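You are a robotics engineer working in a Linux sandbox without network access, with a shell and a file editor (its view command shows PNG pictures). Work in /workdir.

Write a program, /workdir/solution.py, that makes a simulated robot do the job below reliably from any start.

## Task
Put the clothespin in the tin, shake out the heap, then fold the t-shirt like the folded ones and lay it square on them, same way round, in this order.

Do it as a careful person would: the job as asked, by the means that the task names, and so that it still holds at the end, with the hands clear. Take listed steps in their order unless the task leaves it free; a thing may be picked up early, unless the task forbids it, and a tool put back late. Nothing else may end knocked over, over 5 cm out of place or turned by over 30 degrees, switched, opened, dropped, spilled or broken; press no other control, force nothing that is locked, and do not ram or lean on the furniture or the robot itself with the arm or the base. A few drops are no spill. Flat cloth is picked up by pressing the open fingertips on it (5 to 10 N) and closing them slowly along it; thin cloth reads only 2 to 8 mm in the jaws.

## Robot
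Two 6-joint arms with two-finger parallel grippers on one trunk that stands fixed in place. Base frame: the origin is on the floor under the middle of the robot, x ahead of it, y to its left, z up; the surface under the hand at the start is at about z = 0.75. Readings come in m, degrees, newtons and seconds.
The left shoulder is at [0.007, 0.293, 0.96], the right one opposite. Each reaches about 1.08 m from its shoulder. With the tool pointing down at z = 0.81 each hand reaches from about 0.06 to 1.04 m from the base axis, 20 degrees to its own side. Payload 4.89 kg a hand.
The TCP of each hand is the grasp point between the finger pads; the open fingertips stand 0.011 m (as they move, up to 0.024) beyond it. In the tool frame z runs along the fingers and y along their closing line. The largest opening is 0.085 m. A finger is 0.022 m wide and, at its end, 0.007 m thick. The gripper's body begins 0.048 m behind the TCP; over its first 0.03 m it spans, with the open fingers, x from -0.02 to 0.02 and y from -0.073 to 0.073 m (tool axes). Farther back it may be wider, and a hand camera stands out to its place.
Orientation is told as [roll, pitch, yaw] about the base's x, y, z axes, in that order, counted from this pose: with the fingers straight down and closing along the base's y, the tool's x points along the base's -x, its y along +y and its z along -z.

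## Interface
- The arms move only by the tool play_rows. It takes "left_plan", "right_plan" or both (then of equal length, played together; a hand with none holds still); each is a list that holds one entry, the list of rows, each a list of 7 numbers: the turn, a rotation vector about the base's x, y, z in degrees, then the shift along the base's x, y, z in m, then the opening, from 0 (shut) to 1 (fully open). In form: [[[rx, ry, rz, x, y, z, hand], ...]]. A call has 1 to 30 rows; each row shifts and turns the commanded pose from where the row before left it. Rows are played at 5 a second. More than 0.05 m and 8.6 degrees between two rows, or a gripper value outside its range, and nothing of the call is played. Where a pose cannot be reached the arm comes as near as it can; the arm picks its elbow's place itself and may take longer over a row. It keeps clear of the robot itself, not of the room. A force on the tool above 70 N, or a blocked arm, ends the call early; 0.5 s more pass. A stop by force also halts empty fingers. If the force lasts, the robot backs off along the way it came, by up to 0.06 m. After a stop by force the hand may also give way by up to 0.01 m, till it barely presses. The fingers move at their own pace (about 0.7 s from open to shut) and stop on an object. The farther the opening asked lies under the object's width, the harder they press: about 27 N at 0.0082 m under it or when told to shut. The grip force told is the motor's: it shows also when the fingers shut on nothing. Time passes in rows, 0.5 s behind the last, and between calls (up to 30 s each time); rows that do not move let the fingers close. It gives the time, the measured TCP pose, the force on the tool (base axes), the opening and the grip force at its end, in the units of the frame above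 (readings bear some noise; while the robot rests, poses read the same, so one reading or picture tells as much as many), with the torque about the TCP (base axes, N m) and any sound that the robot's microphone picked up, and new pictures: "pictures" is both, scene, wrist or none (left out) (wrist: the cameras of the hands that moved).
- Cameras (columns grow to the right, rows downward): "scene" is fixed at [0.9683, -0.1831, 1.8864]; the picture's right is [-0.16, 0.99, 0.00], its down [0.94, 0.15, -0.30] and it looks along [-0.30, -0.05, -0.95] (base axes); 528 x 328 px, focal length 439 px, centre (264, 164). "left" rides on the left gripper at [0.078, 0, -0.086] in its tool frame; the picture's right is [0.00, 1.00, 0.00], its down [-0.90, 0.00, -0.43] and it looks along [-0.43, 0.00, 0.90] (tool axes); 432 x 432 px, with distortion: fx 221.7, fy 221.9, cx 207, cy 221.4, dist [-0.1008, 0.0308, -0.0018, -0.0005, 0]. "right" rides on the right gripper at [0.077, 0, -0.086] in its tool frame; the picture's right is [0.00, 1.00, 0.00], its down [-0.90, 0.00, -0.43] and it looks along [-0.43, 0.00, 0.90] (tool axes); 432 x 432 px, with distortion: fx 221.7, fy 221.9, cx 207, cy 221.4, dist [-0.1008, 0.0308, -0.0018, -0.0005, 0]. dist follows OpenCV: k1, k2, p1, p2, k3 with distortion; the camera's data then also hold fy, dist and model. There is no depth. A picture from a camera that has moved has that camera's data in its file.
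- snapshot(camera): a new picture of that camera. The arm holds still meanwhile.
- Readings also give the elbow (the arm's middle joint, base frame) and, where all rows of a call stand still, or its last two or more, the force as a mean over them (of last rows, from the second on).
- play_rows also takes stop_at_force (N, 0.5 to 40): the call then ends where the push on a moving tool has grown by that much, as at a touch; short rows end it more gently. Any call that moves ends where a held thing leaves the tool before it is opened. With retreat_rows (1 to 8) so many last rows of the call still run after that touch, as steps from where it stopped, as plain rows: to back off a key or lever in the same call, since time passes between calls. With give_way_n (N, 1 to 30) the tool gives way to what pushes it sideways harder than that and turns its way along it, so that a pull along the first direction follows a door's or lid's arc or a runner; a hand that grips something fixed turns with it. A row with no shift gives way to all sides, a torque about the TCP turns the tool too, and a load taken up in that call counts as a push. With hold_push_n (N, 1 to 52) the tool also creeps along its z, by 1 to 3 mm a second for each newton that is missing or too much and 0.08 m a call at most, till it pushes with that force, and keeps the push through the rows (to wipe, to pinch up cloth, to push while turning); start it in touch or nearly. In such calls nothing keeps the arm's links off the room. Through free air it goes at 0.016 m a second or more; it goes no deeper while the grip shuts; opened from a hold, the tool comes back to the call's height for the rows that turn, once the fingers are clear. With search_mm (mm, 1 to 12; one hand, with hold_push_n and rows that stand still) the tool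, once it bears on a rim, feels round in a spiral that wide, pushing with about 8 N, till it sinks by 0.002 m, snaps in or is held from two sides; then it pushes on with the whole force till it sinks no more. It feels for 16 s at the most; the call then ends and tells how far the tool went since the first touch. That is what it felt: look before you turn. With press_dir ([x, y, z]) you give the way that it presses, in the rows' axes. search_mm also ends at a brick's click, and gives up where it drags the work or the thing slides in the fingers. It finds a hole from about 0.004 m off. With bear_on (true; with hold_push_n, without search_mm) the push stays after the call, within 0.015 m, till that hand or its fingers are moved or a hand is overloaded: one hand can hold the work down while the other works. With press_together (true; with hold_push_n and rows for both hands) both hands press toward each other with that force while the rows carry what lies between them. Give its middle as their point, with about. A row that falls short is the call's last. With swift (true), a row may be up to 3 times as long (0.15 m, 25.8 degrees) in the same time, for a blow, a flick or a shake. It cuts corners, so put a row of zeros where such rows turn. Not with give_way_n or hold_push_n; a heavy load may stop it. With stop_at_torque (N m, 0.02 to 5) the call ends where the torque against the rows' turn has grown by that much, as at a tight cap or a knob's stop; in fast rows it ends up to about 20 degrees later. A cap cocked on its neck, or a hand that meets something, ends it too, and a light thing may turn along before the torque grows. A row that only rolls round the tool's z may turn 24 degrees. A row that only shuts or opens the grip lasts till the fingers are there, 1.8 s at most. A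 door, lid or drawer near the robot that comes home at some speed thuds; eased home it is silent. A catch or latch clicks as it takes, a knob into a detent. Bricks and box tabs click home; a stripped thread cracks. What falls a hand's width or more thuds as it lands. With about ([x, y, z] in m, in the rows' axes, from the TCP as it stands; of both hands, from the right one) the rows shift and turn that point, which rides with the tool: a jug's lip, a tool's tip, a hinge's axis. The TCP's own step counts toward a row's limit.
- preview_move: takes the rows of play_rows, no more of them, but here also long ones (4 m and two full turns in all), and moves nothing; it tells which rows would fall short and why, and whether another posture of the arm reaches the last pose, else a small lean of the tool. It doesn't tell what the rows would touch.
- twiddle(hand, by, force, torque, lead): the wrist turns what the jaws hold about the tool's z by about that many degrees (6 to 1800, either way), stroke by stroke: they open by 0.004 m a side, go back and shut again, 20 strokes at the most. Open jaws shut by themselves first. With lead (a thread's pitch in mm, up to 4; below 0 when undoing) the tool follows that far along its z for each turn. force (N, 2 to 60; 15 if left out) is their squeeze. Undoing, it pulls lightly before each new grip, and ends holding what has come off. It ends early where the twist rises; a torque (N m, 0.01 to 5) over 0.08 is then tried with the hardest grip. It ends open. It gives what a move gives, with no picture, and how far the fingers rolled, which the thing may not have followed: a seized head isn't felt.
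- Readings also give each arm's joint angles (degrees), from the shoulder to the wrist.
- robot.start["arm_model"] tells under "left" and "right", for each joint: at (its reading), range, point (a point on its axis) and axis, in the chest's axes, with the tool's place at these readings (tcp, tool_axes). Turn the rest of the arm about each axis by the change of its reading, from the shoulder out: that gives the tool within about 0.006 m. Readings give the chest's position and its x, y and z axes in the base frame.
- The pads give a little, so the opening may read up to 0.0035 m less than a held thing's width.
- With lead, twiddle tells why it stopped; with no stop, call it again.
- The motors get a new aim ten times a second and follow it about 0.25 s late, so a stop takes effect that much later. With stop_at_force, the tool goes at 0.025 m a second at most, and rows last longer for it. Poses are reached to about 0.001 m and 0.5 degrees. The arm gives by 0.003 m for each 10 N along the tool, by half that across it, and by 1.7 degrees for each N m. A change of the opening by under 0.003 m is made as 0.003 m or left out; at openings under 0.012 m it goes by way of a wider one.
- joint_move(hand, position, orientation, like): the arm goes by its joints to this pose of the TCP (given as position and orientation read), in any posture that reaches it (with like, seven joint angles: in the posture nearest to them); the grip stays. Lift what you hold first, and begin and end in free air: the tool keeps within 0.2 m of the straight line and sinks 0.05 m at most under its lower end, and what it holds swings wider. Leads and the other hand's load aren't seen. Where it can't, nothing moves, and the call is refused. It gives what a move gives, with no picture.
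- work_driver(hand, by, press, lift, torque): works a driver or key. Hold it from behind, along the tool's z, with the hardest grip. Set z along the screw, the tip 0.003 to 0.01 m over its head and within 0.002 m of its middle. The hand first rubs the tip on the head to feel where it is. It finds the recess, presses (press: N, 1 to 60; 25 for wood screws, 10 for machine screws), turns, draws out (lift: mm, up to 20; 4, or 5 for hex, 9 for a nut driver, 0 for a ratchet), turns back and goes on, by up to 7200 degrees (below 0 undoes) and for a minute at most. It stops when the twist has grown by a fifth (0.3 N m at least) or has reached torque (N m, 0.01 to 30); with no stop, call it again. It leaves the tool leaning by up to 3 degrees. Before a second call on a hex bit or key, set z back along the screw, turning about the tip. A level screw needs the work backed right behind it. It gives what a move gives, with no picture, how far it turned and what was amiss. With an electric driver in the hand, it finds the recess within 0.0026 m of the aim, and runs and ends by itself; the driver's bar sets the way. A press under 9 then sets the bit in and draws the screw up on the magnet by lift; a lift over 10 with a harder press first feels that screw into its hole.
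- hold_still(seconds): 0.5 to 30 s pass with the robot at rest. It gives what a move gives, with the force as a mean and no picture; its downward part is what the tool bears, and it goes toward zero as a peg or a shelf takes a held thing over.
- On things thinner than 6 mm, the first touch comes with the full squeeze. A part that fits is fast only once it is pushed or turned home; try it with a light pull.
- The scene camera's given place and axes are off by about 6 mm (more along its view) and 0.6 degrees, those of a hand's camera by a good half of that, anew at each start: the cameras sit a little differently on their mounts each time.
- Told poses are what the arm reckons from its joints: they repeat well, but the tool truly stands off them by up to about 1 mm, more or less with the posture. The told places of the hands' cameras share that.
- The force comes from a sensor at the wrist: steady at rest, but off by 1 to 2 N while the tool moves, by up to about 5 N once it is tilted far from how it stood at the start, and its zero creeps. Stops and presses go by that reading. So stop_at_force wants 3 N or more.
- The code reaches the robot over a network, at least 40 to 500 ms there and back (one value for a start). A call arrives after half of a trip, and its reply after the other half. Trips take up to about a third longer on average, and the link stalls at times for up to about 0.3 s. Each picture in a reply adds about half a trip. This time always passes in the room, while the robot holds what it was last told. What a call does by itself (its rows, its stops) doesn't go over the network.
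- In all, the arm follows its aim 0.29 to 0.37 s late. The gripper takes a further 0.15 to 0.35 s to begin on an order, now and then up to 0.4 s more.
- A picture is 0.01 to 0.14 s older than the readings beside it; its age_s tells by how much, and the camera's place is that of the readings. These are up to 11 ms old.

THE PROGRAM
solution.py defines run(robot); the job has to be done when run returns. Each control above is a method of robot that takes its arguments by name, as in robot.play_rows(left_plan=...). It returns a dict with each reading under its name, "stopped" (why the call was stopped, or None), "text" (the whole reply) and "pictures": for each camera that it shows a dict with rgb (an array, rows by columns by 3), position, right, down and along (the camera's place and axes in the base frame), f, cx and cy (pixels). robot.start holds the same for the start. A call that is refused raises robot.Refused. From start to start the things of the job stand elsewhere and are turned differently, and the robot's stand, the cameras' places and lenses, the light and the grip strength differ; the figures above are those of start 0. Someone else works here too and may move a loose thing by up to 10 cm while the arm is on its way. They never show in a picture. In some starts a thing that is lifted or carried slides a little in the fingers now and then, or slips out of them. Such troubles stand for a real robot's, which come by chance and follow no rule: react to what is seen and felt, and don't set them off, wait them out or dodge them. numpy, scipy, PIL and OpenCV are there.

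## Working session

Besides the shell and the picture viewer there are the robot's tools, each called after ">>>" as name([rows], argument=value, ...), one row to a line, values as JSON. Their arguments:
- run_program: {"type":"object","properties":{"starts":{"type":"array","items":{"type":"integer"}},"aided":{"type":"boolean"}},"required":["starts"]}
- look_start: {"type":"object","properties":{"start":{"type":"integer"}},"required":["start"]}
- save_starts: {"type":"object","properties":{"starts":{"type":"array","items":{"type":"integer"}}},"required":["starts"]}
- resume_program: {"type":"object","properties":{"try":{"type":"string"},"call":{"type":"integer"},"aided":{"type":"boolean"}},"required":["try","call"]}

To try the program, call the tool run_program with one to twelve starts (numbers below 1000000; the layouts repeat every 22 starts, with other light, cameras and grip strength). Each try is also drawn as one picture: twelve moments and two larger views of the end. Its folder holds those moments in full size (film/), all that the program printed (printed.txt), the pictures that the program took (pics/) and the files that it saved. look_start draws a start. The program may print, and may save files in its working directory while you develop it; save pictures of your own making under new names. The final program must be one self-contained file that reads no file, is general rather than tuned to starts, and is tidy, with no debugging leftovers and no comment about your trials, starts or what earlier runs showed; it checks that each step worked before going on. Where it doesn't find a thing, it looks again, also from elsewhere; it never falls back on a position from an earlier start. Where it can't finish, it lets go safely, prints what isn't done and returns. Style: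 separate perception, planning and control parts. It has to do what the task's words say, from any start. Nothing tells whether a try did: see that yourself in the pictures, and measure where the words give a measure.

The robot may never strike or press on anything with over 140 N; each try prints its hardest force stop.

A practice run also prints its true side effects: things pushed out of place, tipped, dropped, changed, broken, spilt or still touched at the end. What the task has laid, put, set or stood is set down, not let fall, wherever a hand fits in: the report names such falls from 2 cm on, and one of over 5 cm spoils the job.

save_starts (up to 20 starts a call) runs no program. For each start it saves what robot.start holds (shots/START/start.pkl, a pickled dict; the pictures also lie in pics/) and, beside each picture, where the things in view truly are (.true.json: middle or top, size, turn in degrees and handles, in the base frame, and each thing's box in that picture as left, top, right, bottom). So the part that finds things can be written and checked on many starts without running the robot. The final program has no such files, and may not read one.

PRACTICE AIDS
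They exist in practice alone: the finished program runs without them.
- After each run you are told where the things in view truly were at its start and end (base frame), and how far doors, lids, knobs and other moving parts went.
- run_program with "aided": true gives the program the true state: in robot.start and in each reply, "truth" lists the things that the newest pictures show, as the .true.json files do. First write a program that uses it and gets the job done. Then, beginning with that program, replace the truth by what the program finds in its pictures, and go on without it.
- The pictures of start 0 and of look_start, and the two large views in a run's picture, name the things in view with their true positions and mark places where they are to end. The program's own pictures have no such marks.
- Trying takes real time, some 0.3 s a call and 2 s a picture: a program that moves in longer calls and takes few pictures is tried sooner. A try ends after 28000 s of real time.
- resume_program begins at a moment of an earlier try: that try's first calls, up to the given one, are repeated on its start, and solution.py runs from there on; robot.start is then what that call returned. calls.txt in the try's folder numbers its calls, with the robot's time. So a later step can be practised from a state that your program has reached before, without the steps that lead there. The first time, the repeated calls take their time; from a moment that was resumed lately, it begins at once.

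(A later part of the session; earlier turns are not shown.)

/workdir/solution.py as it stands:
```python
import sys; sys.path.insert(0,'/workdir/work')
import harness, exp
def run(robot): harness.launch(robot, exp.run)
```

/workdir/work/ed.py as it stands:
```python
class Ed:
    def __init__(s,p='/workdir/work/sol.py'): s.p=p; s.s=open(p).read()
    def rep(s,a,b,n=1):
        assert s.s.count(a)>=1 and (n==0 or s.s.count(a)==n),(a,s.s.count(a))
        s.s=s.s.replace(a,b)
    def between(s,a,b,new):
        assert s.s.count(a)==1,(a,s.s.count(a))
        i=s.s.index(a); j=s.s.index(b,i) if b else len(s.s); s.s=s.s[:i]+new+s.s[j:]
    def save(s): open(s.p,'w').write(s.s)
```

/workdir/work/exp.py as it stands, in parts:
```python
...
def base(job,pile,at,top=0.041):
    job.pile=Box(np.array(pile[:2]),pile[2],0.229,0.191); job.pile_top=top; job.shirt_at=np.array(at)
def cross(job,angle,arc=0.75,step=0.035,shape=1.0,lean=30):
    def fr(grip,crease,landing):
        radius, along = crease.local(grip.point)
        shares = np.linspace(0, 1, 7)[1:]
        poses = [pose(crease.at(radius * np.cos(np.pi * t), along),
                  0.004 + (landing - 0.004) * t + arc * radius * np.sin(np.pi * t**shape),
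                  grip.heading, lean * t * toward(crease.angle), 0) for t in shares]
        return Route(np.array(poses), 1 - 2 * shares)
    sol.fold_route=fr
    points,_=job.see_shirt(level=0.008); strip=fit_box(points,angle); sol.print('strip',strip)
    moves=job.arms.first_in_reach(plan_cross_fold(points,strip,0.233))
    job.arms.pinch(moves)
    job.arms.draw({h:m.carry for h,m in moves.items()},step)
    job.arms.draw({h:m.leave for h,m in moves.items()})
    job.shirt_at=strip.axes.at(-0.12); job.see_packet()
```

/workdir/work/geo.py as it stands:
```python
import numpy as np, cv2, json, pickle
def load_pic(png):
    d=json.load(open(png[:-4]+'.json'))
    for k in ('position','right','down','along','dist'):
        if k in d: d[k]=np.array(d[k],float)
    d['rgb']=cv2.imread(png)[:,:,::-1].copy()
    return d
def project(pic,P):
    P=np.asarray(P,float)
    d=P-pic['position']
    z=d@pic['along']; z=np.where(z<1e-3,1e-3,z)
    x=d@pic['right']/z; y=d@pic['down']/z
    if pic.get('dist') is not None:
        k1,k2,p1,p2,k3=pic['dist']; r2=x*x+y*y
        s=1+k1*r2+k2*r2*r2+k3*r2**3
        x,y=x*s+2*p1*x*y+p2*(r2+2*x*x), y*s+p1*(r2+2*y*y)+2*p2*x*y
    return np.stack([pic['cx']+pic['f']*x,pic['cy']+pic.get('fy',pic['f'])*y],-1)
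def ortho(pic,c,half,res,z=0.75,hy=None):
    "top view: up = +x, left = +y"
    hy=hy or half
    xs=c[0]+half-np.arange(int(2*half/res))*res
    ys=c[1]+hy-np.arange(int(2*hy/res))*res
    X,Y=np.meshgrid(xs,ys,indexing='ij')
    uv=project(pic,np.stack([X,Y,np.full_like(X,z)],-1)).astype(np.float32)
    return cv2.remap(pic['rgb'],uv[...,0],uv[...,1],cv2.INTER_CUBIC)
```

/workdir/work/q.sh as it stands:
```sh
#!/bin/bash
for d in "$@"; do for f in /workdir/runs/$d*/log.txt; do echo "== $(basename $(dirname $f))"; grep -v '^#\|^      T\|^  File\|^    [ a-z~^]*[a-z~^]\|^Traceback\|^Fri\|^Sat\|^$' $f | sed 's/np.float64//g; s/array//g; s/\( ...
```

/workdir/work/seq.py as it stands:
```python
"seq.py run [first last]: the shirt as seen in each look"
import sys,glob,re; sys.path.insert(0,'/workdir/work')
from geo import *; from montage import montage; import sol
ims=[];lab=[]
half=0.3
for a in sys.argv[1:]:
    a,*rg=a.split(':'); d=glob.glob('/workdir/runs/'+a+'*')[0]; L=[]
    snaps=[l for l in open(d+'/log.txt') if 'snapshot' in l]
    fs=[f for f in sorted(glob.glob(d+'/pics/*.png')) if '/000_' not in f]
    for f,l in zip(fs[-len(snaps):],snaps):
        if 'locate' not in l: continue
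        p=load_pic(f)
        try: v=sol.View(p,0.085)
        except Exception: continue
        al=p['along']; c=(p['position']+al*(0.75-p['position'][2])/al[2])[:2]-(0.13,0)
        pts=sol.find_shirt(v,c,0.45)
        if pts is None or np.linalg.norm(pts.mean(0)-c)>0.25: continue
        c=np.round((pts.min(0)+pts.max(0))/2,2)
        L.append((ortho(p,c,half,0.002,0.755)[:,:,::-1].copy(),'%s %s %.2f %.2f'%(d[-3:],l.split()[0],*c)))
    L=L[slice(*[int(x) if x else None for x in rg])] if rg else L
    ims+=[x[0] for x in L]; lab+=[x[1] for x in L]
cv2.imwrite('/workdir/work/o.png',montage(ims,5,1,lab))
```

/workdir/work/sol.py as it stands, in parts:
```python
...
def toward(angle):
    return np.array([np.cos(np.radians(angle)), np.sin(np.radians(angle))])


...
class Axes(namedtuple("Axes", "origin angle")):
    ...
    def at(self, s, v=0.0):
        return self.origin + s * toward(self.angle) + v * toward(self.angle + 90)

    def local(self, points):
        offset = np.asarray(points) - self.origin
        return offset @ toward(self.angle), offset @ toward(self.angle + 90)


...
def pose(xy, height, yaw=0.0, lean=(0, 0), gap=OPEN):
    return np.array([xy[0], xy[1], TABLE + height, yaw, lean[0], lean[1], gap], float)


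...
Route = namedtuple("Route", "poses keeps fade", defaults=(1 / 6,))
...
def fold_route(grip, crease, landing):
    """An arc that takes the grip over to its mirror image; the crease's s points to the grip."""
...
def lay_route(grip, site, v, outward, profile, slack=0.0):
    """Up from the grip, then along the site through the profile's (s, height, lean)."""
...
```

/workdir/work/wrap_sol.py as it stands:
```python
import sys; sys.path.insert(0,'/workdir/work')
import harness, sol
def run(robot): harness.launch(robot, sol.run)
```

```bash
cd /workdir/work && ./q.sh 042 043 044 045 && python3 pk.py 042 043:1:2 044:1:2 045:1:2
```

```text
== 042_start174
  * variant (base(job,(0.5,-0.2,0),(0.614,0.344)),cross(job,13.7,0.4))
  * strip Box(centre=([0.614, 0.343]), angle=(13.866), length=(0.435), width=(0.191))
  * packet Box(centre=([0.482, 0.308]), angle=(-161.985), length=(0.215), width=(0.198)) 0.957 0.006 0.577
END Fri Dec 25 21:23:01 2026 wall 81
== 043_start174
  * variant (base(job,(0.5,-0.2,0),(0.614,0.344)),cross(job,13.7,0.25))
  * strip Box(centre=([0.614, 0.343]), angle=(13.866), length=(0.435), width=(0.191))
  * packet Box(centre=([0.476, 0.304]), angle=(191.842), length=(0.210), width=(0.202)) 0.965 0.007 0.786
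END Fri Dec 25 21:25:30 2026 wall 71
== 044_start174
  * variant (base(job,(0.5,-0.2,0),(0.614,0.344)),cross(job,13.7,0.55))
  * strip Box(centre=([0.614, 0.343]), angle=(13.866), length=(0.435), width=(0.191))
  * packet Box(centre=([0.478, 0.303]), angle=(-164.431), length=(0.222), width=(0.202)) 0.954 0.010 0.780
END Fri Dec 25 21:27:36 2026 wall 69
== 045_start174
  * variant (base(job,(0.5,-0.2,0),(0.614,0.344)),cross(job,13.7,0.75,0.049))
  * strip Box(centre=([0.614, 0.343]), angle=(13.866), length=(0.435), width=(0.191))
  * packet Box(centre=([0.481, 0.301]), angle=(-162.514), length=(0.228), width=(0.206)) 0.952 0.014 1.066
END Fri Dec 25 21:30:01 2026 wall 94
```

View /workdir/work/o.png

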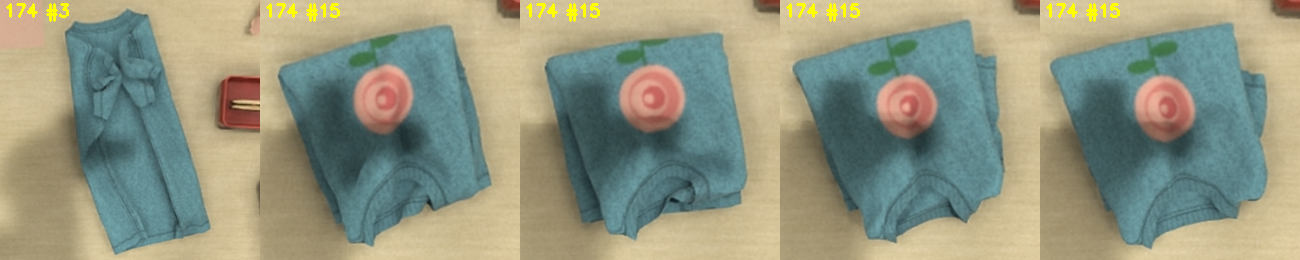

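```bash
cd /workdir/work && python3 - <<'EOF'
from ed import Ed
e=Ed('exp.py')
e.rep("shape=1.0,lean=30):","shape=1.0,lean=30,cap=1):")
e.rep("arc * radius * np.sin(np.pi * t**shape),","min(cap,arc * radius * np.sin(np.pi * t**shape)),")
e.save()
EOF
cat > queue.txt <<'EOF'
(base(job,(0.5,-0.2,0),(0.614,0.344)),cross(job,13.7,0.75,cap=0.075))
(base(job,(0.5,-0.2,0),(0.614,0.344)),cross(job,13.7,0.75,cap=0.058))
EOF
```

```text
(no output)
```

>>> resume_program(try="041_start174", call=122)

```text
start 174: the program ran to its end; ended at 244 s after 15 calls; force stops 0; side effects: none; picture: runs/046_start174/film.png
truly, at the start (base frame, m): clothespin middle [0.441, 0.399, 0.758], turned -19.0 degrees; peg tin top [0.664, 0.12, 0.754], turned -93.0 degrees; blue t-shirt middle [0.402, 0.773, 0.782], its own corners (two of the hem, then the upper outer ends) [[0.413, 0.695, 0.751], [0.399, 0.766, 0.751], [0.495, 0.831, 0.751], [0.33, 0.712, 0.751]], the middle of its top edge [0.417, 0.859, 0.755], 21% lying open; folded t-shirt middle [0.447, 0.009, 0.781], turned -83.0 degrees; folded t-shirt middle [0.449, 0.004, 0.76], turned -86.0 degrees; tin middle [0.664, 0.12, 0.767], turned -93.0 degrees; rose stem middle [0.73, 0.67, 0.752], turned 0.0 degrees; rose stem middle [0.73, 0.705, 0.752], turned 2.0 degrees; pencil middle [0.7, 0.76, 0.754], turned -2.0 degrees; sponge middle [0.62, 0.85, 0.766]; paper square middle [0.82, 0.56, 0.751], its own corners [[0.767, 0.606, 0.75], [0.774, 0.507, 0.751], [0.873, 0.513, 0.75], [0.867, 0.613, 0.751]], 100% lying open
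truly, at the end (base frame, m): clothespin middle [0.661, 0.122, 0.762], turned -93.0 degrees; peg tin top [0.664, 0.12, 0.754], turned -93.0 degrees; blue t-shirt middle [0.489, 0.308, 0.764], its own corners (two of the hem, then the upper outer ends) [[0.422, 0.26, 0.761], [0.416, 0.325, 0.759], [0.498, 0.34, 0.755], [0.512, 0.231, 0.767]], the middle of its top edge [0.365, 0.288, 0.752], 30% lying open; tin middle [0.664, 0.12, 0.767], turned -93.0 degrees; folded t-shirt middle [0.447, 0.009, 0.781], turned -83.0 degrees; folded t-shirt middle [0.449, 0.004, 0.76], turned -86.0 degrees; glue bottle middle [0.88, -0.345, 0.827], turned -128.0 degrees; wide three-petal cone middle [0.832, 0.096, 0.768], its own corners [[0.797, 0.13, 0.766], [0.805, 0.057, 0.759], [0.823, 0.057, 0.78], [0.858, 0.102, 0.753]], 49% lying open
```

>>> resume_program(try="041_start174", call=122)

```text
start 174: the program ran to its end; ended at 246 s after 15 calls; force stops 0; side effects: none; picture: runs/047_start174/film.png
truly, at the start (base frame, m): clothespin middle [0.441, 0.399, 0.758], turned -19.0 degrees; peg tin top [0.664, 0.12, 0.754], turned -93.0 degrees; blue t-shirt middle [0.402, 0.773, 0.782], its own corners (two of the hem, then the upper outer ends) [[0.413, 0.695, 0.751], [0.399, 0.766, 0.751], [0.495, 0.831, 0.751], [0.33, 0.712, 0.751]], the middle of its top edge [0.417, 0.859, 0.755], 21% lying open; folded t-shirt middle [0.447, 0.009, 0.781], turned -83.0 degrees; folded t-shirt middle [0.449, 0.004, 0.76], turned -86.0 degrees; tin middle [0.664, 0.12, 0.767], turned -93.0 degrees; rose stem middle [0.73, 0.67, 0.752], turned 0.0 degrees; rose stem middle [0.73, 0.705, 0.752], turned 2.0 degrees; pencil middle [0.7, 0.76, 0.754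], turned -2.0 degrees; sponge middle [0.62, 0.85, 0.766]; paper square middle [0.82, 0.56, 0.751], its own corners [[0.767, 0.606, 0.75], [0.774, 0.507, 0.751], [0.873, 0.513, 0.75], [0.867, 0.613, 0.751]], 100% lying open
truly, at the end (base frame, m): clothespin middle [0.661, 0.122, 0.762], turned -93.0 degrees; peg tin top [0.664, 0.12, 0.754], turned -93.0 degrees; blue t-shirt middle [0.492, 0.314, 0.765], its own corners (two of the hem, then the upper outer ends) [[0.42, 0.257, 0.766], [0.412, 0.326, 0.762], [0.505, 0.335, 0.756], [0.545, 0.255, 0.764]], the middle of its top edge [0.368, 0.295, 0.752], 29% lying open; tin middle [0.664, 0.12, 0.767], turned -93.0 degrees; folded t-shirt middle [0.447, 0.009, 0.781], turned -83.0 degrees; folded t-shirt middle [0.449, 0.004, 0.76], turned -86.0 degrees; glue bottle middle [0.88, -0.345, 0.827], turned -128.0 degrees; wide three-petal cone middle [0.832, 0.096, 0.768], its own corners [[0.797, 0.13, 0.766], [0.805, 0.057, 0.759], [0.823, 0.057, 0.78], [0.858, 0.102, 0.753]], 49% lying open
```

```bash
cd /workdir/work && ./q.sh 046 047 && python3 pk.py 046:1:2 047:1:2
```

```text
== 046_start174
  * variant (base(job,(0.5,-0.2,0),(0.614,0.344)),cross(job,13.7,0.75,cap=0.075))
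  * strip Box(centre=([0.614, 0.343]), angle=(13.866), length=(0.435), width=(0.191))
  * packet Box(centre=([0.479, 0.304]), angle=(-161.301), length=(0.227), width=(0.199)) 0.956 0.005 0.538
END Fri Dec 25 21:32:54 2026 wall 76
== 047_start174
  * variant (base(job,(0.5,-0.2,0),(0.614,0.344)),cross(job,13.7,0.75,cap=0.058))
  * strip Box(centre=([0.614, 0.343]), angle=(13.866), length=(0.435), width=(0.191))
  * packet Box(centre=([0.481, 0.307]), angle=(-160.203), length=(0.224), width=(0.198)) 0.946 0.005 0.668
END Fri Dec 25 21:34:57 2026 wall 76
```

View /workdir/work/o.png

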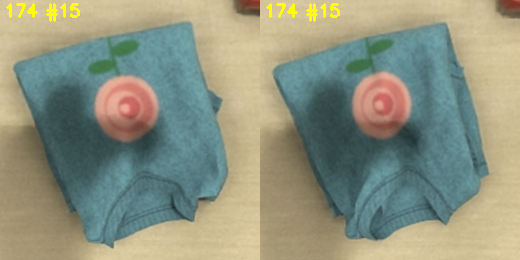

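```bash
cd /workdir/work && python3 - <<'EOF'
from ed import Ed
e=Ed()
e.between('def fold_route(','def lay_route(','''def fold_route(grip, crease, landing):
    """An arc that takes the grip over to its mirror image; the crease's s points to the grip.

    The arc's top is flat and low, so that the sleeves cannot swing out under the cloth.
    """
    radius, along = crease.local(grip.point)
    shares = np.linspace(0, 1, 7)[1:]
    poses = [pose(crease.at(radius * np.cos(np.pi * t), along),
                  0.004 + (landing - 0.004) * t + min(0.75 * radius * np.sin(np.pi * t), 0.068),
                  grip.heading, 30 * t * toward(crease.angle), 0) for t in shares]
    return Route(np.array(poses), 1 - 2 * shares)


''')
e.save()
EOF
python3 -c "import sol" && cp wrap_sol.py ../solution.py
```

```text
(no output)
```

>>> run_program(starts=[222,224,225,226,227,229,230,232], aided=true)

```text
start 222: the program ran to its end; ended at 2265 s after 1015 calls; force stops 0; side effects: peg tin was pushed out of place; picture: runs/048_start222/film.png
truly, at the start (base frame, m): clothespin middle [0.665, -0.111, 0.758], turned -148.0 degrees; peg tin top [0.868, -0.422, 0.754], turned -77.0 degrees; blue t-shirt middle [0.642, 0.311, 0.782], its own corners (two of the hem, then the upper outer ends) [[0.645, 0.232, 0.751], [0.638, 0.304, 0.751], [0.741, 0.358, 0.751], [0.564, 0.258, 0.751]], the middle of its top edge [0.666, 0.394, 0.755], 20% lying open; folded t-shirt middle [0.653, -0.455, 0.781], turned -87.0 degrees; folded t-shirt middle [0.655, -0.461, 0.76], turned -89.0 degrees; tin middle [0.868, -0.422, 0.767], turned -77.0 degrees; sponge middle [0.82, 0.35, 0.766]
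truly, at the end (base frame, m): clothespin middle [0.93, -0.418, 0.762], turned -80.0 degrees; peg tin top [0.921, -0.399, 0.754], turned -44.0 degrees; blue t-shirt middle [0.749, -0.085, 0.756], its own corners (two of the hem, then the upper outer ends) [[0.926, 0.128, 0.762], [0.97, -0.177, 0.76], [0.737, -0.25, 0.751], [0.625, 0.077, 0.751]], the middle of its top edge [0.558, -0.141, 0.753], 87% lying open; folded t-shirt middle [0.653, -0.455, 0.781], turned -87.0 degrees; folded t-shirt middle [0.655, -0.461, 0.76], turned -89.0 degrees; sponge middle [0.82, 0.35, 0.766]
truly, parts that move: glue gun trigger slides from 0 (shut) to 12 (open) mm: -0 at the start, -0 to -0 on the way, -0 at the end

start 224: the program ran to its end; ended at 312 s after 210 calls; force stops 0; side effects: none; picture: runs/048_start224/film.png
truly, at the start (base frame, m): clothespin middle [0.363, 0.117, 0.758], turned 118.0 degrees; peg tin top [0.554, -0.137, 0.754], turned -88.0 degrees; blue t-shirt middle [0.297, 0.602, 0.782], its own corners (two of the hem, then the upper outer ends) [[0.306, 0.524, 0.751], [0.293, 0.595, 0.751], [0.392, 0.657, 0.751], [0.223, 0.543, 0.751]], the middle of its top edge [0.315, 0.687, 0.755], 21% lying open; sponge middle [0.52, 0.65, 0.766]; pencil middle [0.6, 0.56, 0.754], turned -2.0 degrees; tin middle [0.554, -0.137, 0.767], turned -88.0 degrees; paper offcut middle [0.651, 0.633, 0.75], its own corners [[0.631, 0.64, 0.75], [0.647, 0.603, 0.75], [0.65, 0.602, 0.75], [0.67, 0.658, 0.75]], 100% lying open; rose stem middle [0.63, 0.505, 0.752], turned 2.0 degrees; rose stem middle [0.63, 0.47, 0.752], turned 0.0 degrees; folded t-shirt middle [0.349, -0.218, 0.781], turned -94.0 degrees; folded t-shirt middle [0.347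, -0.231, 0.76], turned -97.0 degrees; flattened three-petal cone middle [0.809, -0.014, 0.762], its own corners [[0.801, 0.007, 0.751], [0.774, -0.042, 0.75], [0.86, -0.058, 0.755], [0.805, 0.008, 0.753]], 62% lying open
truly, at the end (base frame, m): clothespin middle [0.559, -0.137, 0.762], turned 90.0 degrees; peg tin top [0.554, -0.137, 0.754], turned -88.0 degrees; blue t-shirt middle [0.324, -0.195, 0.806], its own corners (two of the hem, then the upper outer ends) [[0.394, -0.181, 0.807], [0.394, -0.241, 0.796], [0.334, -0.262, 0.8], [0.346, -0.156, 0.806]], the middle of its top edge [0.442, -0.208, 0.793], 29% lying open; glue nozzle middle [0.78, -0.545, 0.919], turned to 120.0 degrees (shut 0.0, open 120.0); glue bottle collar middle [0.78, -0.545, 0.9], turned -128.0 degrees; rose stem middle [0.63, 0.47, 0.752], turned 0.0 degrees; rose stem middle [0.63, 0.505, 0.752], turned 2.0 degrees; pencil middle [0.6, 0.56, 0.754], turned -2.0 degrees; paper square middle [0.694, 0.354, 0.751], its own corners [[0.655, 0.413, 0.75], [0.635, 0.315, 0.751], [0.733, 0.294, 0.75], [0.753, 0.392, 0.751]], 100% lying open; glue bottle middle [0.78, -0.545, 0.827], turned -128.0 degrees; sponge middle [0.52, 0.65, 0.766]; folded t-shirt middle [0.336, -0.198, 0.781], turned -94.0 degrees; tin middle [0.554, -0.137, 0.767], turned -88.0 degrees; folded t-shirt middle [0.336, -0.203, 0.76], turned -95.0 degrees; paper offcut middle [0.651, 0.633, 0.75], its own corners [[0.631, 0.64, 0.75], [0.647, 0.603, 0.75], [0.65, 0.602, 0.75], [0.67, 0.658, 0.75]], 100% lying open; narrow three-petal cone middle [0.729, -0.186, 0.777], its own corners [[0.703, -0.157, 0.752], [0.717, -0.224, 0.752], [0.754, -0.214, 0.752], [0.76, -0.159, 0.751]], 67% lying open
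truly, parts that move: glue nozzle turns from 0 (shut) to 120 (open) degrees: 120 at the start, 120 to 120 on the way, 120 at the end

start 225: the program ran to its end; ended at 2072 s after 967 calls; force stops 0; side effects: none; picture: runs/048_start225/film.png
truly, at the start (base frame, m): clothespin middle [0.476, 0.046, 0.758], turned 74.0 degrees; peg tin top [0.71, -0.3, 0.754], turned -90.0 degrees; blue t-shirt middle [0.459, 0.399, 0.782], its own corners (two of the hem, then the upper outer ends) [[0.465, 0.32, 0.751], [0.455, 0.392, 0.751], [0.556, 0.45, 0.751], [0.383, 0.342, 0.751]], the middle of its top edge [0.48, 0.483, 0.755], 21% lying open; sponge middle [0.67, 0.5, 0.766]; pencil middle [0.75, 0.41, 0.754], turned -2.0 degrees; paper offcut middle [0.801, 0.483, 0.75], its own corners [[0.781, 0.49, 0.75], [0.797, 0.453, 0.75], [0.8, 0.452, 0.75], [0.82, 0.508, 0.75]], 100% lying open; rose stem middle [0.78, 0.355, 0.752], turned 2.0 degrees; rose stem middle [0.78, 0.32, 0.752], turned 0.0 degrees
truly, at the end (base frame, m): clothespin middle [0.715, -0.301, 0.762], turned 90.0 degrees; peg tin top [0.71, -0.3, 0.754], turned -90.0 degrees; blue t-shirt middle [0.613, 0.021, 0.756], its own corners (two of the hem, then the upper outer ends) [[0.417, -0.134, 0.752], [0.399, 0.119, 0.751], [0.7, 0.157, 0.751], [0.747, -0.086, 0.776]], the middle of its top edge [0.801, 0.053, 0.758], 81% lying open; folded t-shirt middle [0.513, -0.322, 0.781], turned -88.0 degrees; folded t-shirt middle [0.512, -0.33, 0.76], turned -91.0 degrees; sponge middle [0.67, 0.5, 0.766]; tin middle [0.71, -0.3, 0.767], turned -90.0 degrees; paper square middle [0.51, 0.188, 0.751], its own corners [[0.578, 0.205, 0.75], [0.493, 0.257, 0.751],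 [0.441, 0.171, 0.75], [0.526, 0.119, 0.75]], 100% lying open; pencil middle [0.75, 0.41, 0.754], turned -2.0 degrees; rose stem middle [0.78, 0.355, 0.752], turned 2.0 degrees; rose stem middle [0.78, 0.32, 0.752], turned 0.0 degrees; paper offcut middle [0.801, 0.483, 0.75], its own corners [[0.781, 0.49, 0.75], [0.797, 0.453, 0.75], [0.8, 0.452, 0.75], [0.82, 0.508, 0.75]], 100% lying open
truly, parts that move: glue gun trigger slides from 0 (shut) to 12 (open) mm: -0 at the start, -0 to -0 on the way, -0 at the end

start 226: the program ran to its end; ended at 289 s after 165 calls; force stops 0; side effects: none; picture: runs/048_start226/film.png
truly, at the start (base frame, m): clothespin middle [0.55, -0.242, 0.758], turned 107.0 degrees; peg tin top [0.755, -0.545, 0.754], turned -92.0 degrees; blue t-shirt middle [0.538, 0.208, 0.782], its own corners (two of the hem, then the upper outer ends) [[0.546, 0.13, 0.751], [0.534, 0.201, 0.751], [0.634, 0.263, 0.751], [0.463, 0.15, 0.751]], the middle of its top edge [0.556, 0.293, 0.755], 21% lying open; folded t-shirt middle [0.557, -0.611, 0.781], turned -83.0 degrees; sponge middle [0.72, 0.25, 0.766]; folded t-shirt middle [0.559, -0.616, 0.76], turned -86.0 degrees; tin middle [0.755, -0.545, 0.767], turned -92.0 degrees; pencil middle [0.8, 0.16, 0.754], turned -2.0 degrees; rose stem middle [0.83, 0.105, 0.752], turned 2.0 degrees; rose stem middle [0.83, 0.07, 0.752], turned 0.0 degrees; paper offcut middle [0.851, 0.233, 0.75], its own corners [[0.831, 0.24, 0.75], [0.847, 0.203, 0.75], [0.85, 0.202, 0.75], [0.87, 0.258, 0.75]], 100% lying open; wide three-petal cone middle [0.932, -0.504, 0.768], its own corners [[0.896, -0.47, 0.766], [0.904, -0.543, 0.759], [0.923, -0.543, 0.78], [0.957, -0.498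, 0.753]], 49% lying open
truly, at the end (base frame, m): clothespin middle [0.755, -0.548, 0.762], turned 88.0 degrees; peg tin top [0.755, -0.545, 0.754], turned -92.0 degrees; blue t-shirt middle [0.547, -0.607, 0.805], its own corners (two of the hem, then the upper outer ends) [[0.637, -0.527, 0.811], [0.659, -0.637, 0.799], [0.548, -0.644, 0.802], [0.524, -0.571, 0.796]], the middle of its top edge [0.65, -0.59, 0.798], 28% lying open; folded t-shirt middle [0.548, -0.6, 0.781], turned -84.0 degrees; folded t-shirt middle [0.551, -0.598, 0.76], turned -85.0 degrees; sponge middle [0.722, 0.251, 0.766]; tin middle [0.755, -0.545, 0.767], turned -92.0 degrees

start 227: the program ran to its end; ended at 225 s after 141 calls; force stops 0; side effects: none; picture: runs/048_start227/film.png
truly, at the start (base frame, m): clothespin middle [0.558, -0.155, 0.758], turned -164.0 degrees; peg tin top [0.765, -0.46, 0.754], turned -96.0 degrees; blue t-shirt middle [0.519, 0.247, 0.782], its own corners (two of the hem, then the upper outer ends) [[0.545, 0.172, 0.751], [0.518, 0.24, 0.751], [0.601, 0.321, 0.751], [0.46, 0.174, 0.751]], the middle of its top edge [0.519, 0.334, 0.755], 21% lying open; sponge middle [0.72, 0.35, 0.766]; pencil middle [0.8, 0.26, 0.754], turned -2.0 degrees; folded t-shirt middle [0.561, -0.478, 0.781], turned -86.0 degrees; rose stem middle [0.83, 0.205, 0.752], turned 2.0 degrees; folded t-shirt middle [0.563, -0.484, 0.76], turned -89.0 degrees; rose stem middle [0.83, 0.17, 0.752], turned 0.0 degrees; paper offcut middle [0.851, 0.333, 0.75], its own corners [[0.831, 0.34, 0.75], [0.847, 0.303, 0.75], [0.85, 0.302, 0.75], [0.87, 0.358, 0.75]], 100% lying open
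truly, at the end (base frame, m): clothespin middle [0.76, -0.459, 0.762], turned -95.0 degrees; peg tin top [0.765, -0.46, 0.754], turned -96.0 degrees; blue t-shirt middle [0.555, -0.479, 0.805], its own corners (two of the hem, then the upper outer ends) [[0.635, -0.444, 0.803], [0.63, -0.515, 0.796], [0.584, -0.484, 0.802], [0.571, -0.426, 0.807]], the middle of its top edge [0.669, -0.467, 0.793], 29% lying open; folded t-shirt middle [0.561, -0.478, 0.781], turned -86.0 degrees; folded t-shirt middle [0.563, -0.484, 0.76], turned -89.0 degrees; sponge middle [0.72, 0.35, 0.766]; tin middle [0.765, -0.46, 0.767], turned -96.0 degrees; pencil middle [0.8, 0.26, 0.754], turned -2.0 degrees

start 229: the program ran to its end; ended at 1686 s after 842 calls; force stops 0; side effects: none; picture: runs/048_start229/film.png
truly, at the start (base frame, m): clothespin middle [0.488, 0.305, 0.758], turned 102.0 degrees; peg tin top [0.711, 0.053, 0.754], turned -91.0 degrees; blue t-shirt middle [0.479, 0.763, 0.782], its own corners (two of the hem, then the upper outer ends) [[0.478, 0.683, 0.751], [0.475, 0.756, 0.751], [0.581, 0.805, 0.751], [0.399, 0.713, 0.751]], the middle of its top edge [0.507, 0.845, 0.755], 20% lying open; folded t-shirt middle [0.506, -0.065, 0.781], turned -85.0 degrees; folded t-shirt middle [0.508, -0.071, 0.76], turned -87.0 degrees; tin middle [0.711, 0.053, 0.767], turned -91.0 degrees; sponge middle [0.67, 0.8, 0.766]; wide three-petal cone middle [0.882, 0.046, 0.768], its own corners [[0.847, 0.08, 0.766], [0.855, 0.007, 0.759], [0.873, 0.007, 0.78], [0.908, 0.052, 0.753]], 49% lying open; narrow three-petal cone middle [0.879, -0.036, 0.777], its own corners [[0.853, -0.007, 0.752], [0.867, -0.074, 0.752], [0.904, -0.064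, 0.752], [0.91, -0.009, 0.751]], 67% lying open; pencil middle [0.75, 0.71, 0.754], turned -2.0 degrees
truly, at the end (base frame, m): clothespin middle [0.701, 0.035, 0.762], turned 90.0 degrees; peg tin top [0.702, 0.034, 0.754], turned -92.0 degrees; blue t-shirt middle [0.687, 0.269, 0.757], its own corners (two of the hem, then the upper outer ends) [[0.866, 0.445, 0.769], [0.793, 0.154, 0.756], [0.568, 0.081, 0.767], [0.613, 0.46, 0.751]], the middle of its top edge [0.492, 0.257, 0.752], 77% lying open; folded t-shirt middle [0.517, -0.064, 0.781], turned -90.0 degrees; folded t-shirt middle [0.515, -0.072, 0.76], turned -92.0 degrees
truly, parts that move: glue nozzle turns from 0 (shut) to 120 (open) degrees: 120 at the start, 120 to 120 on the way, 120 at the end; glue gun trigger slides from 0 (shut) to 12 (open) mm: -0 at the start, -0 to -0 on the way, -0 at the end

start 230: the program ran to its end; ended at 579 s after 326 calls; force stops 0; side effects: none; picture: runs/048_start230/film.png
truly, at the start (base frame, m): clothespin middle [0.725, -0.177, 0.758], turned 77.0 degrees; peg tin top [0.908, -0.502, 0.754], turned -90.0 degrees; blue t-shirt middle [0.669, 0.162, 0.782], its own corners (two of the hem, then the upper outer ends) [[0.691, 0.085, 0.751], [0.667, 0.154, 0.751], [0.755, 0.231, 0.751], [0.606, 0.092, 0.751]], the middle of its top edge [0.674, 0.248, 0.755], 21% lying open; sponge middle [0.87, 0.3, 0.766]
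truly, at the end (base frame, m): clothespin middle [0.906, -0.501, 0.762], turned 90.0 degrees; peg tin top [0.908, -0.502, 0.754], turned -90.0 degrees; blue t-shirt middle [0.687, -0.527, 0.804], its own corners (two of the hem, then the upper outer ends) [[0.759, -0.511, 0.796], [0.769, -0.548, 0.799], [0.716, -0.498, 0.81], [0.728, -0.542, 0.804]], the middle of its top edge [0.806, -0.533, 0.786], 29% lying open; folded t-shirt middle [0.685, -0.523, 0.781], turned -88.0 degrees; folded t-shirt middle [0.688, -0.521, 0.76], turned -89.0 degrees
truly, parts that move: glue gun trigger slides from 0 (shut) to 12 (open) mm: -0 at the start, -0 to -0 on the way, -0 at the end

start 232: the program ran to its end; ended at 388 s after 199 calls; force stops 0; side effects: none; picture: runs/048_start232/film.png
truly, at the start (base frame, m): clothespin middle [0.508, -0.189, 0.758], turned 140.0 degrees; peg tin top [0.711, -0.501, 0.754], turned -93.0 degrees; blue t-shirt middle [0.457, 0.254, 0.782], its own corners (two of the hem, then the upper outer ends) [[0.448, 0.176, 0.751], [0.453, 0.248, 0.751], [0.563, 0.286, 0.751], [0.372, 0.214, 0.751]], the middle of its top edge [0.494, 0.333, 0.755], 21% lying open; tin middle [0.711, -0.501, 0.767], turned -93.0 degrees; folded t-shirt middle [0.506, -0.544, 0.781], turned -87.0 degrees; sponge middle [0.67, 0.3, 0.766]; folded t-shirt middle [0.507, -0.551, 0.76], turned -89.0 degrees; wide three-petal cone middle [0.882, -0.454, 0.768], its own corners [[0.847, -0.42, 0.766], [0.854, -0.493, 0.759], [0.873, -0.493, 0.78], [0.907, -0.448, 0.753]], 49% lying open; pencil middle [0.75, 0.21, 0.754], turned -2.0 degrees; narrow three-petal cone middle [0.879, -0.536, 0.777], its own corners [[0.853, -0.507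, 0.752], [0.867, -0.574, 0.752], [0.904, -0.564, 0.752], [0.909, -0.509, 0.751]], 67% lying open; rose stem middle [0.78, 0.155, 0.752], turned 2.0 degrees; rose stem middle [0.78, 0.12, 0.752], turned 0.0 degrees; paper offcut middle [0.801, 0.283, 0.75], its own corners [[0.781, 0.29, 0.75], [0.797, 0.253, 0.75], [0.8, 0.252, 0.75], [0.82, 0.308, 0.75]], 100% lying open; flattened three-petal cone middle [0.959, -0.364, 0.762], its own corners [[0.951, -0.343, 0.751], [0.924, -0.392, 0.75], [1.01, -0.408, 0.755], [0.955, -0.342, 0.753]], 62% lying open
truly, at the end (base frame, m): clothespin middle [0.713, -0.502, 0.762], turned 87.0 degrees; peg tin top [0.711, -0.501, 0.754], turned -93.0 degrees; blue t-shirt middle [0.482, -0.539, 0.805], its own corners (two of the hem, then the upper outer ends) [[0.552, -0.507, 0.801], [0.544, -0.554, 0.811], [0.491, -0.546, 0.816], [0.505, -0.498, 0.806]], the middle of its top edge [0.601, -0.535, 0.793], 29% lying open; folded t-shirt middle [0.487, -0.535, 0.781], turned -79.0 degrees; folded t-shirt middle [0.49, -0.52, 0.76], turned -73.0 degrees; sponge middle [0.67, 0.3, 0.766]; tin middle [0.711, -0.501, 0.767], turned -93.0 degrees; pencil middle [0.75, 0.21, 0.754], turned -2.0 degrees; paper offcut middle [0.801, 0.283, 0.75], its own corners [[0.781, 0.29, 0.75], [0.797, 0.253, 0.75], [0.8, 0.252, 0.75], [0.82, 0.308, 0.75]], 100% lying open
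```

```bash
cd /workdir/work; for s in 222 225 229; do ./q.sh 048_start$s | grep -v "stopped in row" | cut -c1-130 | head -32; done
```

```text
== 048_start222
  * pile Box(centre=([ 0.649, -0.451]), angle=(4.085), length=(0.228), width=(0.190)) 0.041
  * area 0.029 hem None
  * trouble: the cloth is no longer where it was
  * area 0.029 hem None
  * trouble: the cloth is no longer where it was
  * area 0.029 hem None
  * area 0.072 hem Axes(origin=([ 0.903, -0.105]), angle=174)
  * body Box(centre=([ 0.836, -0.055]), angle=(110.093), length=(0.395), width=(0.310)) 0.592 False
  * area 0.071 hem Axes(origin=([0.747, 0.041]), angle=358)
  * area 0.071 hem Axes(origin=([ 0.741, -0.22 ]), angle=102)
  * body Box(centre=([ 0.748, -0.111]), angle=(71.819), length=(0.319), width=(0.315)) 0.714 False
  * area 0.071 hem Axes(origin=([ 0.57 , -0.118]), angle=4)
  * area 0.050 hem None
  * area 0.057 hem None
  * area 0.072 hem Axes(origin=([ 0.75 , -0.221]), angle=86)
  * body Box(centre=([ 0.748, -0.106]), angle=(85.471), length=(0.282), width=(0.285)) 0.904 False
  * area 0.069 hem None
  * area 0.060 hem None
  * trouble: the cloth is no longer where it was
  * area 0.061 hem None
  * area 0.086 hem Axes(origin=([ 0.745, -0.215]), angle=82)
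  * body Box(centre=([ 0.756, -0.098]), angle=(87.566), length=(0.280), width=(0.325)) 0.943 False
  * area 0.097 hem Axes(origin=([ 0.713, -0.27 ]), angle=104)
  * area 0.097 hem Axes(origin=([ 0.916, -0.106]), angle=174)
  * body Box(centre=([ 0.747, -0.077]), angle=(171.200), length=(0.342), width=(0.308)) 0.922 False
  * area 0.099 hem Axes(origin=([ 0.938, -0.018]), angle=194)
  * area 0.085 hem Axes(origin=([ 0.915, -0.096]), angle=176)
  * body Box(centre=([ 0.773, -0.096]), angle=(182.436), length=(0.267), width=(0.340)) 0.938 False
  * area 0.097 hem Axes(origin=([ 0.718, -0.069]), angle=12)
  * area 0.107 hem Axes(origin=([0.783, 0.089]), angle=268)
  * body Box(centre=([ 0.775, -0.089]), angle=(268.167), length=(0.381), width=(0.309)) 0.914 False
== 048_start225
  * pile Box(centre=([ 0.513, -0.327]), angle=(3.232), length=(0.225), width=(0.188)) 0.041
  * area 0.029 hem None
  * area 0.094 hem Axes(origin=([0.51 , 0.004]), angle=6)
  * body Box(centre=([0.642, 0.011]), angle=(4.714), length=(0.279), width=(0.319)) 1.057 False
  * area 0.142 hem Axes(origin=([ 0.404, -0.005]), angle=4)
  * body Box(centre=([0.611, 0.013]), angle=(5.042), length=(0.426), width=(0.319)) 1.046 False
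  * bulge -0.000
  * bulge 0.003
  * strip Box(centre=([0.614, 0.007]), angle=(4.724), length=(0.425), width=(0.161)) 1.002
  * trouble: the sides are not folded straight
  * area 0.071 hem None
  * area 0.063 hem None
  * area 0.063 hem None
  * area 0.055 hem None
  * area 0.061 hem None
  * area 0.076 hem Axes(origin=([ 0.664, -0.102]), angle=100)
  * body Box(centre=([0.642, 0.007]), angle=(93.443), length=(0.261), width=(0.283)) 1.029 False
  * area 0.077 hem Axes(origin=([ 0.396, -0.004]), angle=6)
  * area 0.074 hem Axes(origin=([0.642, 0.143]), angle=292)
  * body Box(centre=([0.658, 0.002]), angle=(277.630), length=(0.307), width=(0.270)) 0.901 False
  * area 0.113 hem Axes(origin=([0.407, 0.003]), angle=6)
  * body Box(centre=([0.609, 0.02 ]), angle=(6.969), length=(0.409), width=(0.278)) 0.996 True
  * area 0.107 hem Axes(origin=([ 0.828, -0.046]), angle=164)
  * area 0.067 hem None
  * area 0.094 hem Axes(origin=([0.78, 0.04]), angle=178)
  * body Box(centre=([0.634, 0.071]), angle=(164.304), length=(0.346), width=(0.310)) 0.873 False
  * trouble: it does not work out
  * area 0.095 hem Axes(origin=([ 0.811, -0.036]), angle=170)
  * area 0.098 hem Axes(origin=([0.79 , 0.037]), angle=178)
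  * body Box(centre=([0.667, 0.059]), angle=(165.472), length=(0.329), width=(0.358)) 0.830 False
  * area 0.095 hem None
== 048_start229
  * pile Box(centre=([ 0.498, -0.064]), angle=(6.617), length=(0.230), width=(0.192)) 0.041
  * area 0.029 hem None
  * area 0.033 hem None
  * area 0.090 hem Axes(origin=([0.565, 0.276]), angle=14)
  * body Box(centre=([0.683, 0.304]), angle=(12.094), length=(0.269), width=(0.319)) 1.049 False
  * area 0.139 hem Axes(origin=([0.46 , 0.263]), angle=10)
  * body Box(centre=([0.66 , 0.304]), angle=(10.804), length=(0.420), width=(0.321)) 1.034 False
  * bulge -0.007
  * bulge 0.003
  * strip Box(centre=([0.658, 0.298]), angle=(10.474), length=(0.424), width=(0.165)) 0.997
  * trouble: the sides are not folded straight
  * area 0.072 hem None
  * area 0.057 hem None
  * area 0.062 hem None
  * area 0.052 hem None
  * area 0.066 hem None
  * area 0.104 hem None
  * area 0.108 hem Axes(origin=([0.654, 0.499]), angle=298)
  * body Box(centre=([0.721, 0.319]), angle=(291.628), length=(0.423), width=(0.266)) 0.962 False
  * area 0.106 hem Axes(origin=([0.454, 0.254]), angle=16)
  * area 0.127 hem Axes(origin=([0.697, 0.148]), angle=100)
  * body Box(centre=([0.661, 0.339]), angle=(100.978), length=(0.412), width=(0.312)) 0.991 False
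  * area 0.128 hem Axes(origin=([0.465, 0.26 ]), angle=12)
  * body Box(centre=([0.658, 0.295]), angle=(9.811), length=(0.408), width=(0.308)) 1.019 False
  * bulge 0.004
  * bulge 0.009
  * strip Box(centre=([0.656, 0.292]), angle=(11.218), length=(0.418), width=(0.180)) 0.985
  * packet Box(centre=([0.508, 0.256]), angle=(-163.216), length=(0.223), width=(0.194)) 0.965 0.004 0.426
  * pile Box(centre=([ 0.498, -0.064]), angle=(6.374), length=(0.229), width=(0.191))
  * packet Box(centre=([0.58 , 0.258]), angle=(1.803), length=(0.217), width=(0.181)) 0.964 0.004 0.489
  * pile Box(centre=([ 0.499, -0.064]), angle=(6.411), length=(0.230), width=(0.191))
```

```bash
cd /workdir/work && python3 seq.py 048_start222:1:6 048_start225:1:6 048_start229:1:6
```

```text
(no output)
```

View /workdir/work/o.png

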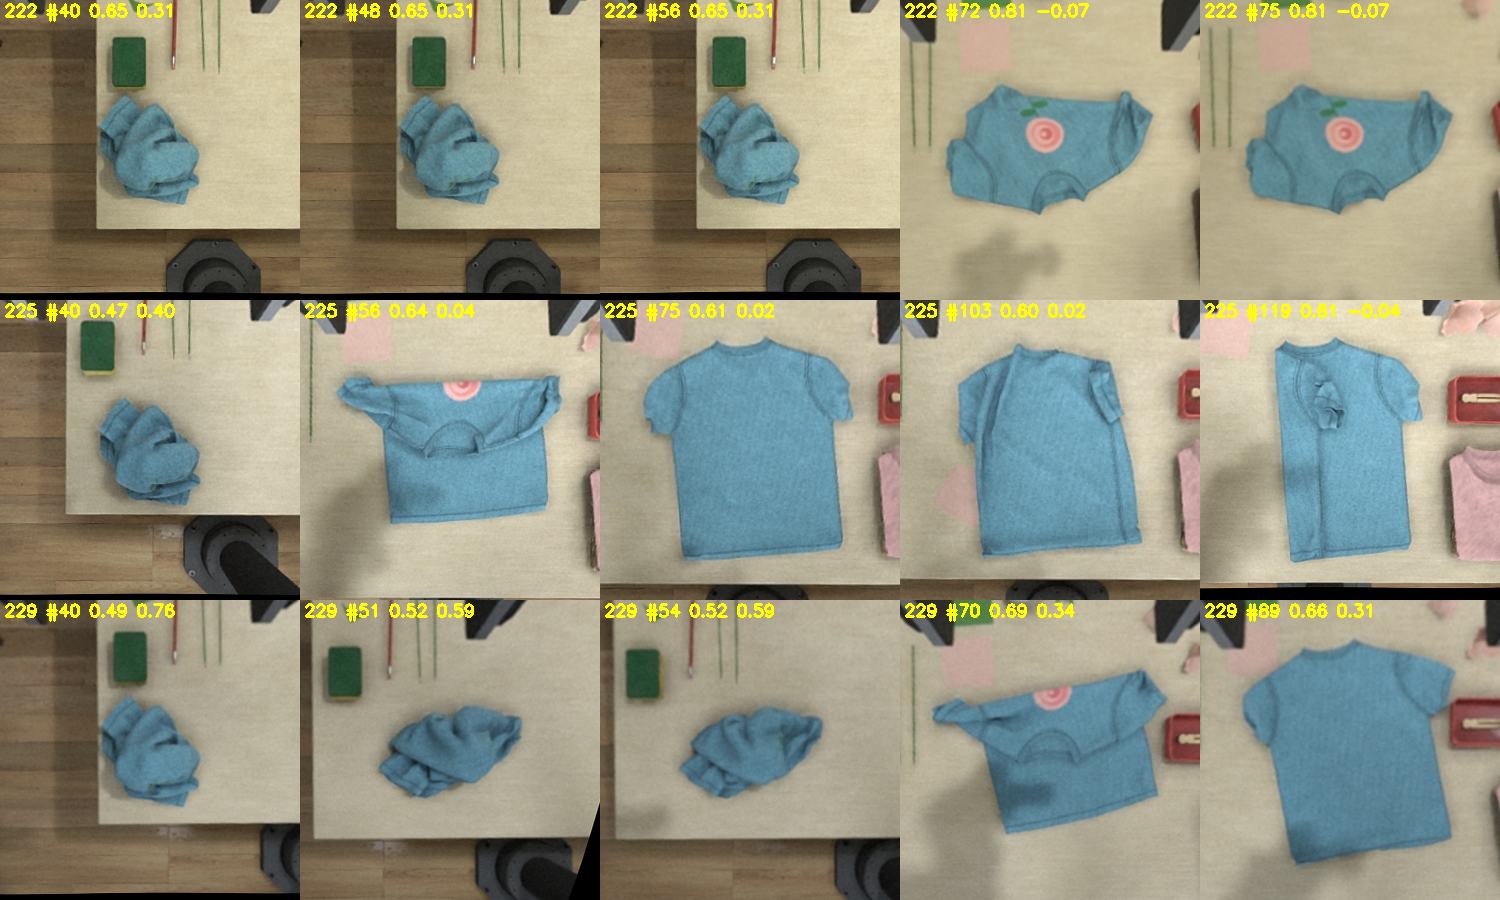

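```bash
cd /workdir/work && for s in 224 226 227 230 232; do ./q.sh 048_start$s | grep -v "stopped in row" | sed 's/centre=//; s/angle=//; s/length=//; s/width=//; s/origin=//' | cut -c1-130 ; done; ls ../runs/048_start225/pics | grep png | wc -l; grep -c snapshot ../runs/048_start225/log.txt
```

```text
== 048_start224
  * pile Box(([ 0.345, -0.214]), (-3.198), (0.229), (0.191)) 0.040
  * area 0.028 hem None
  * trouble: the hands do not reach the cloth
  * area 0.028 hem None
  * area 0.085 hem Axes(([0.42 , 0.121]), 12)
  * body Box(([0.538, 0.147]), (11.440), (0.261), (0.319)) 1.027 False
  * area 0.136 hem Axes(([0.309, 0.085]), 14)
  * body Box(([0.505, 0.143]), (15.476), (0.412), (0.318)) 1.038 False
  * bulge -0.000
  * bulge 0.001
  * strip Box(([0.501, 0.145]), (16.947), (0.420), (0.169)) 0.991
  * packet Box(([0.361, 0.101]), (-161.565), (0.221), (0.175)) 0.973 0.003 0.671
  * pile Box(([ 0.345, -0.213]), (-3.458), (0.230), (0.190))
  * packet Box(([0.397, 0.078]), (-2.169), (0.220), (0.168)) 0.984 0.004 1.001
  * pile Box(([ 0.337, -0.173]), (3.854), (0.228), (0.192))
  * packet Box(([ 0.338, -0.169]), (2.620), (0.220), (0.181)) 0.988 0.005 0.454
  * misfit 0.012
END Fri Dec 25 21:58:20 2026 wall 1290
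== 048_start226
  * pile Box(([ 0.557, -0.609]), (7.945), (0.225), (0.188)) 0.040
  * area 0.029 hem None
  * area 0.094 hem Axes(([ 0.552, -0.208]), 2)
  * body Box(([ 0.683, -0.206]), (-0.000), (0.282), (0.316)) 1.063 False
      > right hand out of reach, approached as far as the arm can: row 2 (row 2: joint 3 at its end (1 is at the shoulder); short 
  * area 0.133 hem Axes(([ 0.55 , -0.341]), 24)
  * body Box(([ 0.732, -0.255]), (23.875), (0.412), (0.317)) 1.017 False
  * bulge -0.001
  * bulge 0.095
  * bulge 0.001
  * strip Box(([ 0.728, -0.252]), (26.775), (0.416), (0.166)) 0.983
  * packet Box(([ 0.604, -0.309]), (-153.832), (0.215), (0.167)) 0.971 0.011 0.853
  * pile Box(([ 0.556, -0.61 ]), (7.994), (0.224), (0.188))
  * packet Box(([ 0.662, -0.274]), (0.008), (0.211), (0.169)) 0.968 0.010 0.796
  * pile Box(([ 0.541, -0.532]), (12.971), (0.224), (0.188))
  * packet Box(([ 0.552, -0.53 ]), (13.924), (0.212), (0.186)) 0.942 0.005 0.716
  * misfit 0.018
END Fri Dec 25 21:57:34 2026 wall 1220
== 048_start227
  * pile Box(([ 0.556, -0.474]), (5.139), (0.232), (0.194)) 0.041
  * area 0.029 hem None
  * area 0.103 hem Axes(([ 0.468, -0.074]), 354)
  * body Box(([ 0.609, -0.093]), (352.476), (0.301), (0.327)) 1.052 False
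  * area 0.143 hem Axes(([ 0.467, -0.166]), 10)
  * body Box(([ 0.674, -0.134]), (8.427), (0.424), (0.324)) 1.042 False
  * bulge 0.004
  * bulge -0.004
  * strip Box(([ 0.667, -0.129]), (9.424), (0.433), (0.172)) 0.993
  * packet Box(([ 0.519, -0.154]), (-167.933), (0.224), (0.178)) 0.958 0.009 0.647
  * pile Box(([ 0.556, -0.475]), (5.363), (0.233), (0.194))
  * packet Box(([ 0.582, -0.161]), (4.365), (0.223), (0.175)) 0.962 0.002 0.821
  * pile Box(([ 0.556, -0.475]), (4.998), (0.233), (0.194))
  * packet Box(([ 0.559, -0.478]), (2.582), (0.221), (0.192)) 0.983 0.006 0.491
  * misfit 0.012
END Fri Dec 25 21:55:03 2026 wall 1095
== 048_start230
  * trouble: the fingers missed the clothespin
  * pile Box(([ 0.684, -0.534]), (1.950), (0.227), (0.189)) 0.041
  * area 0.029 hem None
  * area 0.090 hem Axes(([ 0.625, -0.187]), 4)
  * body Box(([ 0.753, -0.186]), (0.667), (0.274), (0.318)) 1.034 False
  * area 0.138 hem Axes(([ 0.59 , -0.173]), 8)
  * body Box(([ 0.789, -0.142]), (8.488), (0.420), (0.321)) 1.025 False
  * bulge -0.005
  * bulge 0.001
  * strip Box(([ 0.79 , -0.144]), (9.192), (0.423), (0.162)) 0.994
  * trouble: the sides are not folded straight
  * area 0.070 hem None
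  * area 0.069 hem None
  * area 0.069 hem None
  * area 0.062 hem None
  * area 0.085 hem Axes(([ 0.647, -0.121]), 356)
  * body Box(([ 0.757, -0.164]), (323.063), (0.364), (0.300)) 0.779 False
  * area 0.110 hem Axes(([ 0.59, -0.17]), 10)
  * area 0.136 hem Axes(([ 0.541, -0.144]), 354)
  * body Box(([ 0.746, -0.165]), (354.122), (0.418), (0.311)) 1.051 True
  * area 0.141 hem Axes(([ 0.969, -0.073]), 186)
  * body Box(([ 0.76 , -0.093]), (184.236), (0.426), (0.310)) 1.067 False
  * bulge -0.002
  * bulge 0.000
  * strip Box(([ 0.764, -0.09 ]), (184.184), (0.431), (0.165)) 0.991
  * packet Box(([ 0.902, -0.08 ]), (1.397), (0.210), (0.168)) 1.000 0.002 0.880
  * pile Box(([ 0.684, -0.534]), (2.190), (0.226), (0.188))
  * packet Box(([ 0.864, -0.086]), (1.893), (0.211), (0.168)) 0.998 0.002 0.899
  * pile Box(([ 0.673, -0.377]), (7.125), (0.226), (0.189))
  * packet Box(([ 0.684, -0.376]), (7.292), (0.217), (0.183)) 0.987 0.004 0.408
  * misfit 0.016
END Fri Dec 25 22:16:26 2026 wall 2350
== 048_start232
  * pile Box(([ 0.504, -0.54 ]), (4.758), (0.226), (0.189)) 0.041
  * area 0.029 hem None
  * area 0.089 hem Axes(([ 0.556, -0.219]), 8)
  * body Box(([ 0.676, -0.201]), (8.130), (0.260), (0.322)) 1.062 False
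  * area 0.139 hem Axes(([ 0.46 , -0.245]), 10)
  * body Box(([ 0.664, -0.206]), (10.228), (0.414), (0.321)) 1.043 False
  * bulge 0.005
  * bulge -0.005
  * strip Box(([ 0.657, -0.197]), (12.077), (0.425), (0.174)) 0.985
  * packet Box(([ 0.518, -0.224]), (-165.543), (0.223), (0.176)) 0.964 0.002 0.578
  * pile Box(([ 0.505, -0.54 ]), (4.610), (0.227), (0.189))
  * packet Box(([ 0.58 , -0.202]), (6.678), (0.222), (0.175)) 0.960 0.003 0.632
  * pile Box(([ 0.49 , -0.461]), (10.191), (0.227), (0.190))
  * packet Box(([ 0.592, -0.154]), (9.830), (0.225), (0.175)) 0.956 0.002 0.646
  * pile Box(([ 0.477, -0.424]), (15.945), (0.226), (0.190))
  * packet Box(([ 0.57 , -0.065]), (16.242), (0.224), (0.176)) 0.953 0.002 0.611
  * pile Box(([ 0.451, -0.352]), (20.812), (0.227), (0.190))
  * packet Box(([ 0.456, -0.348]), (19.983), (0.219), (0.180)) 0.980 0.003 0.419
  * misfit 0.011
END Fri Dec 25 22:01:45 2026 wall 1496
201
198
```

```bash
cd /workdir/work && python3 pk.py 048_start224 048_start226 048_start227 048_start232
```

```text
(no output)
```

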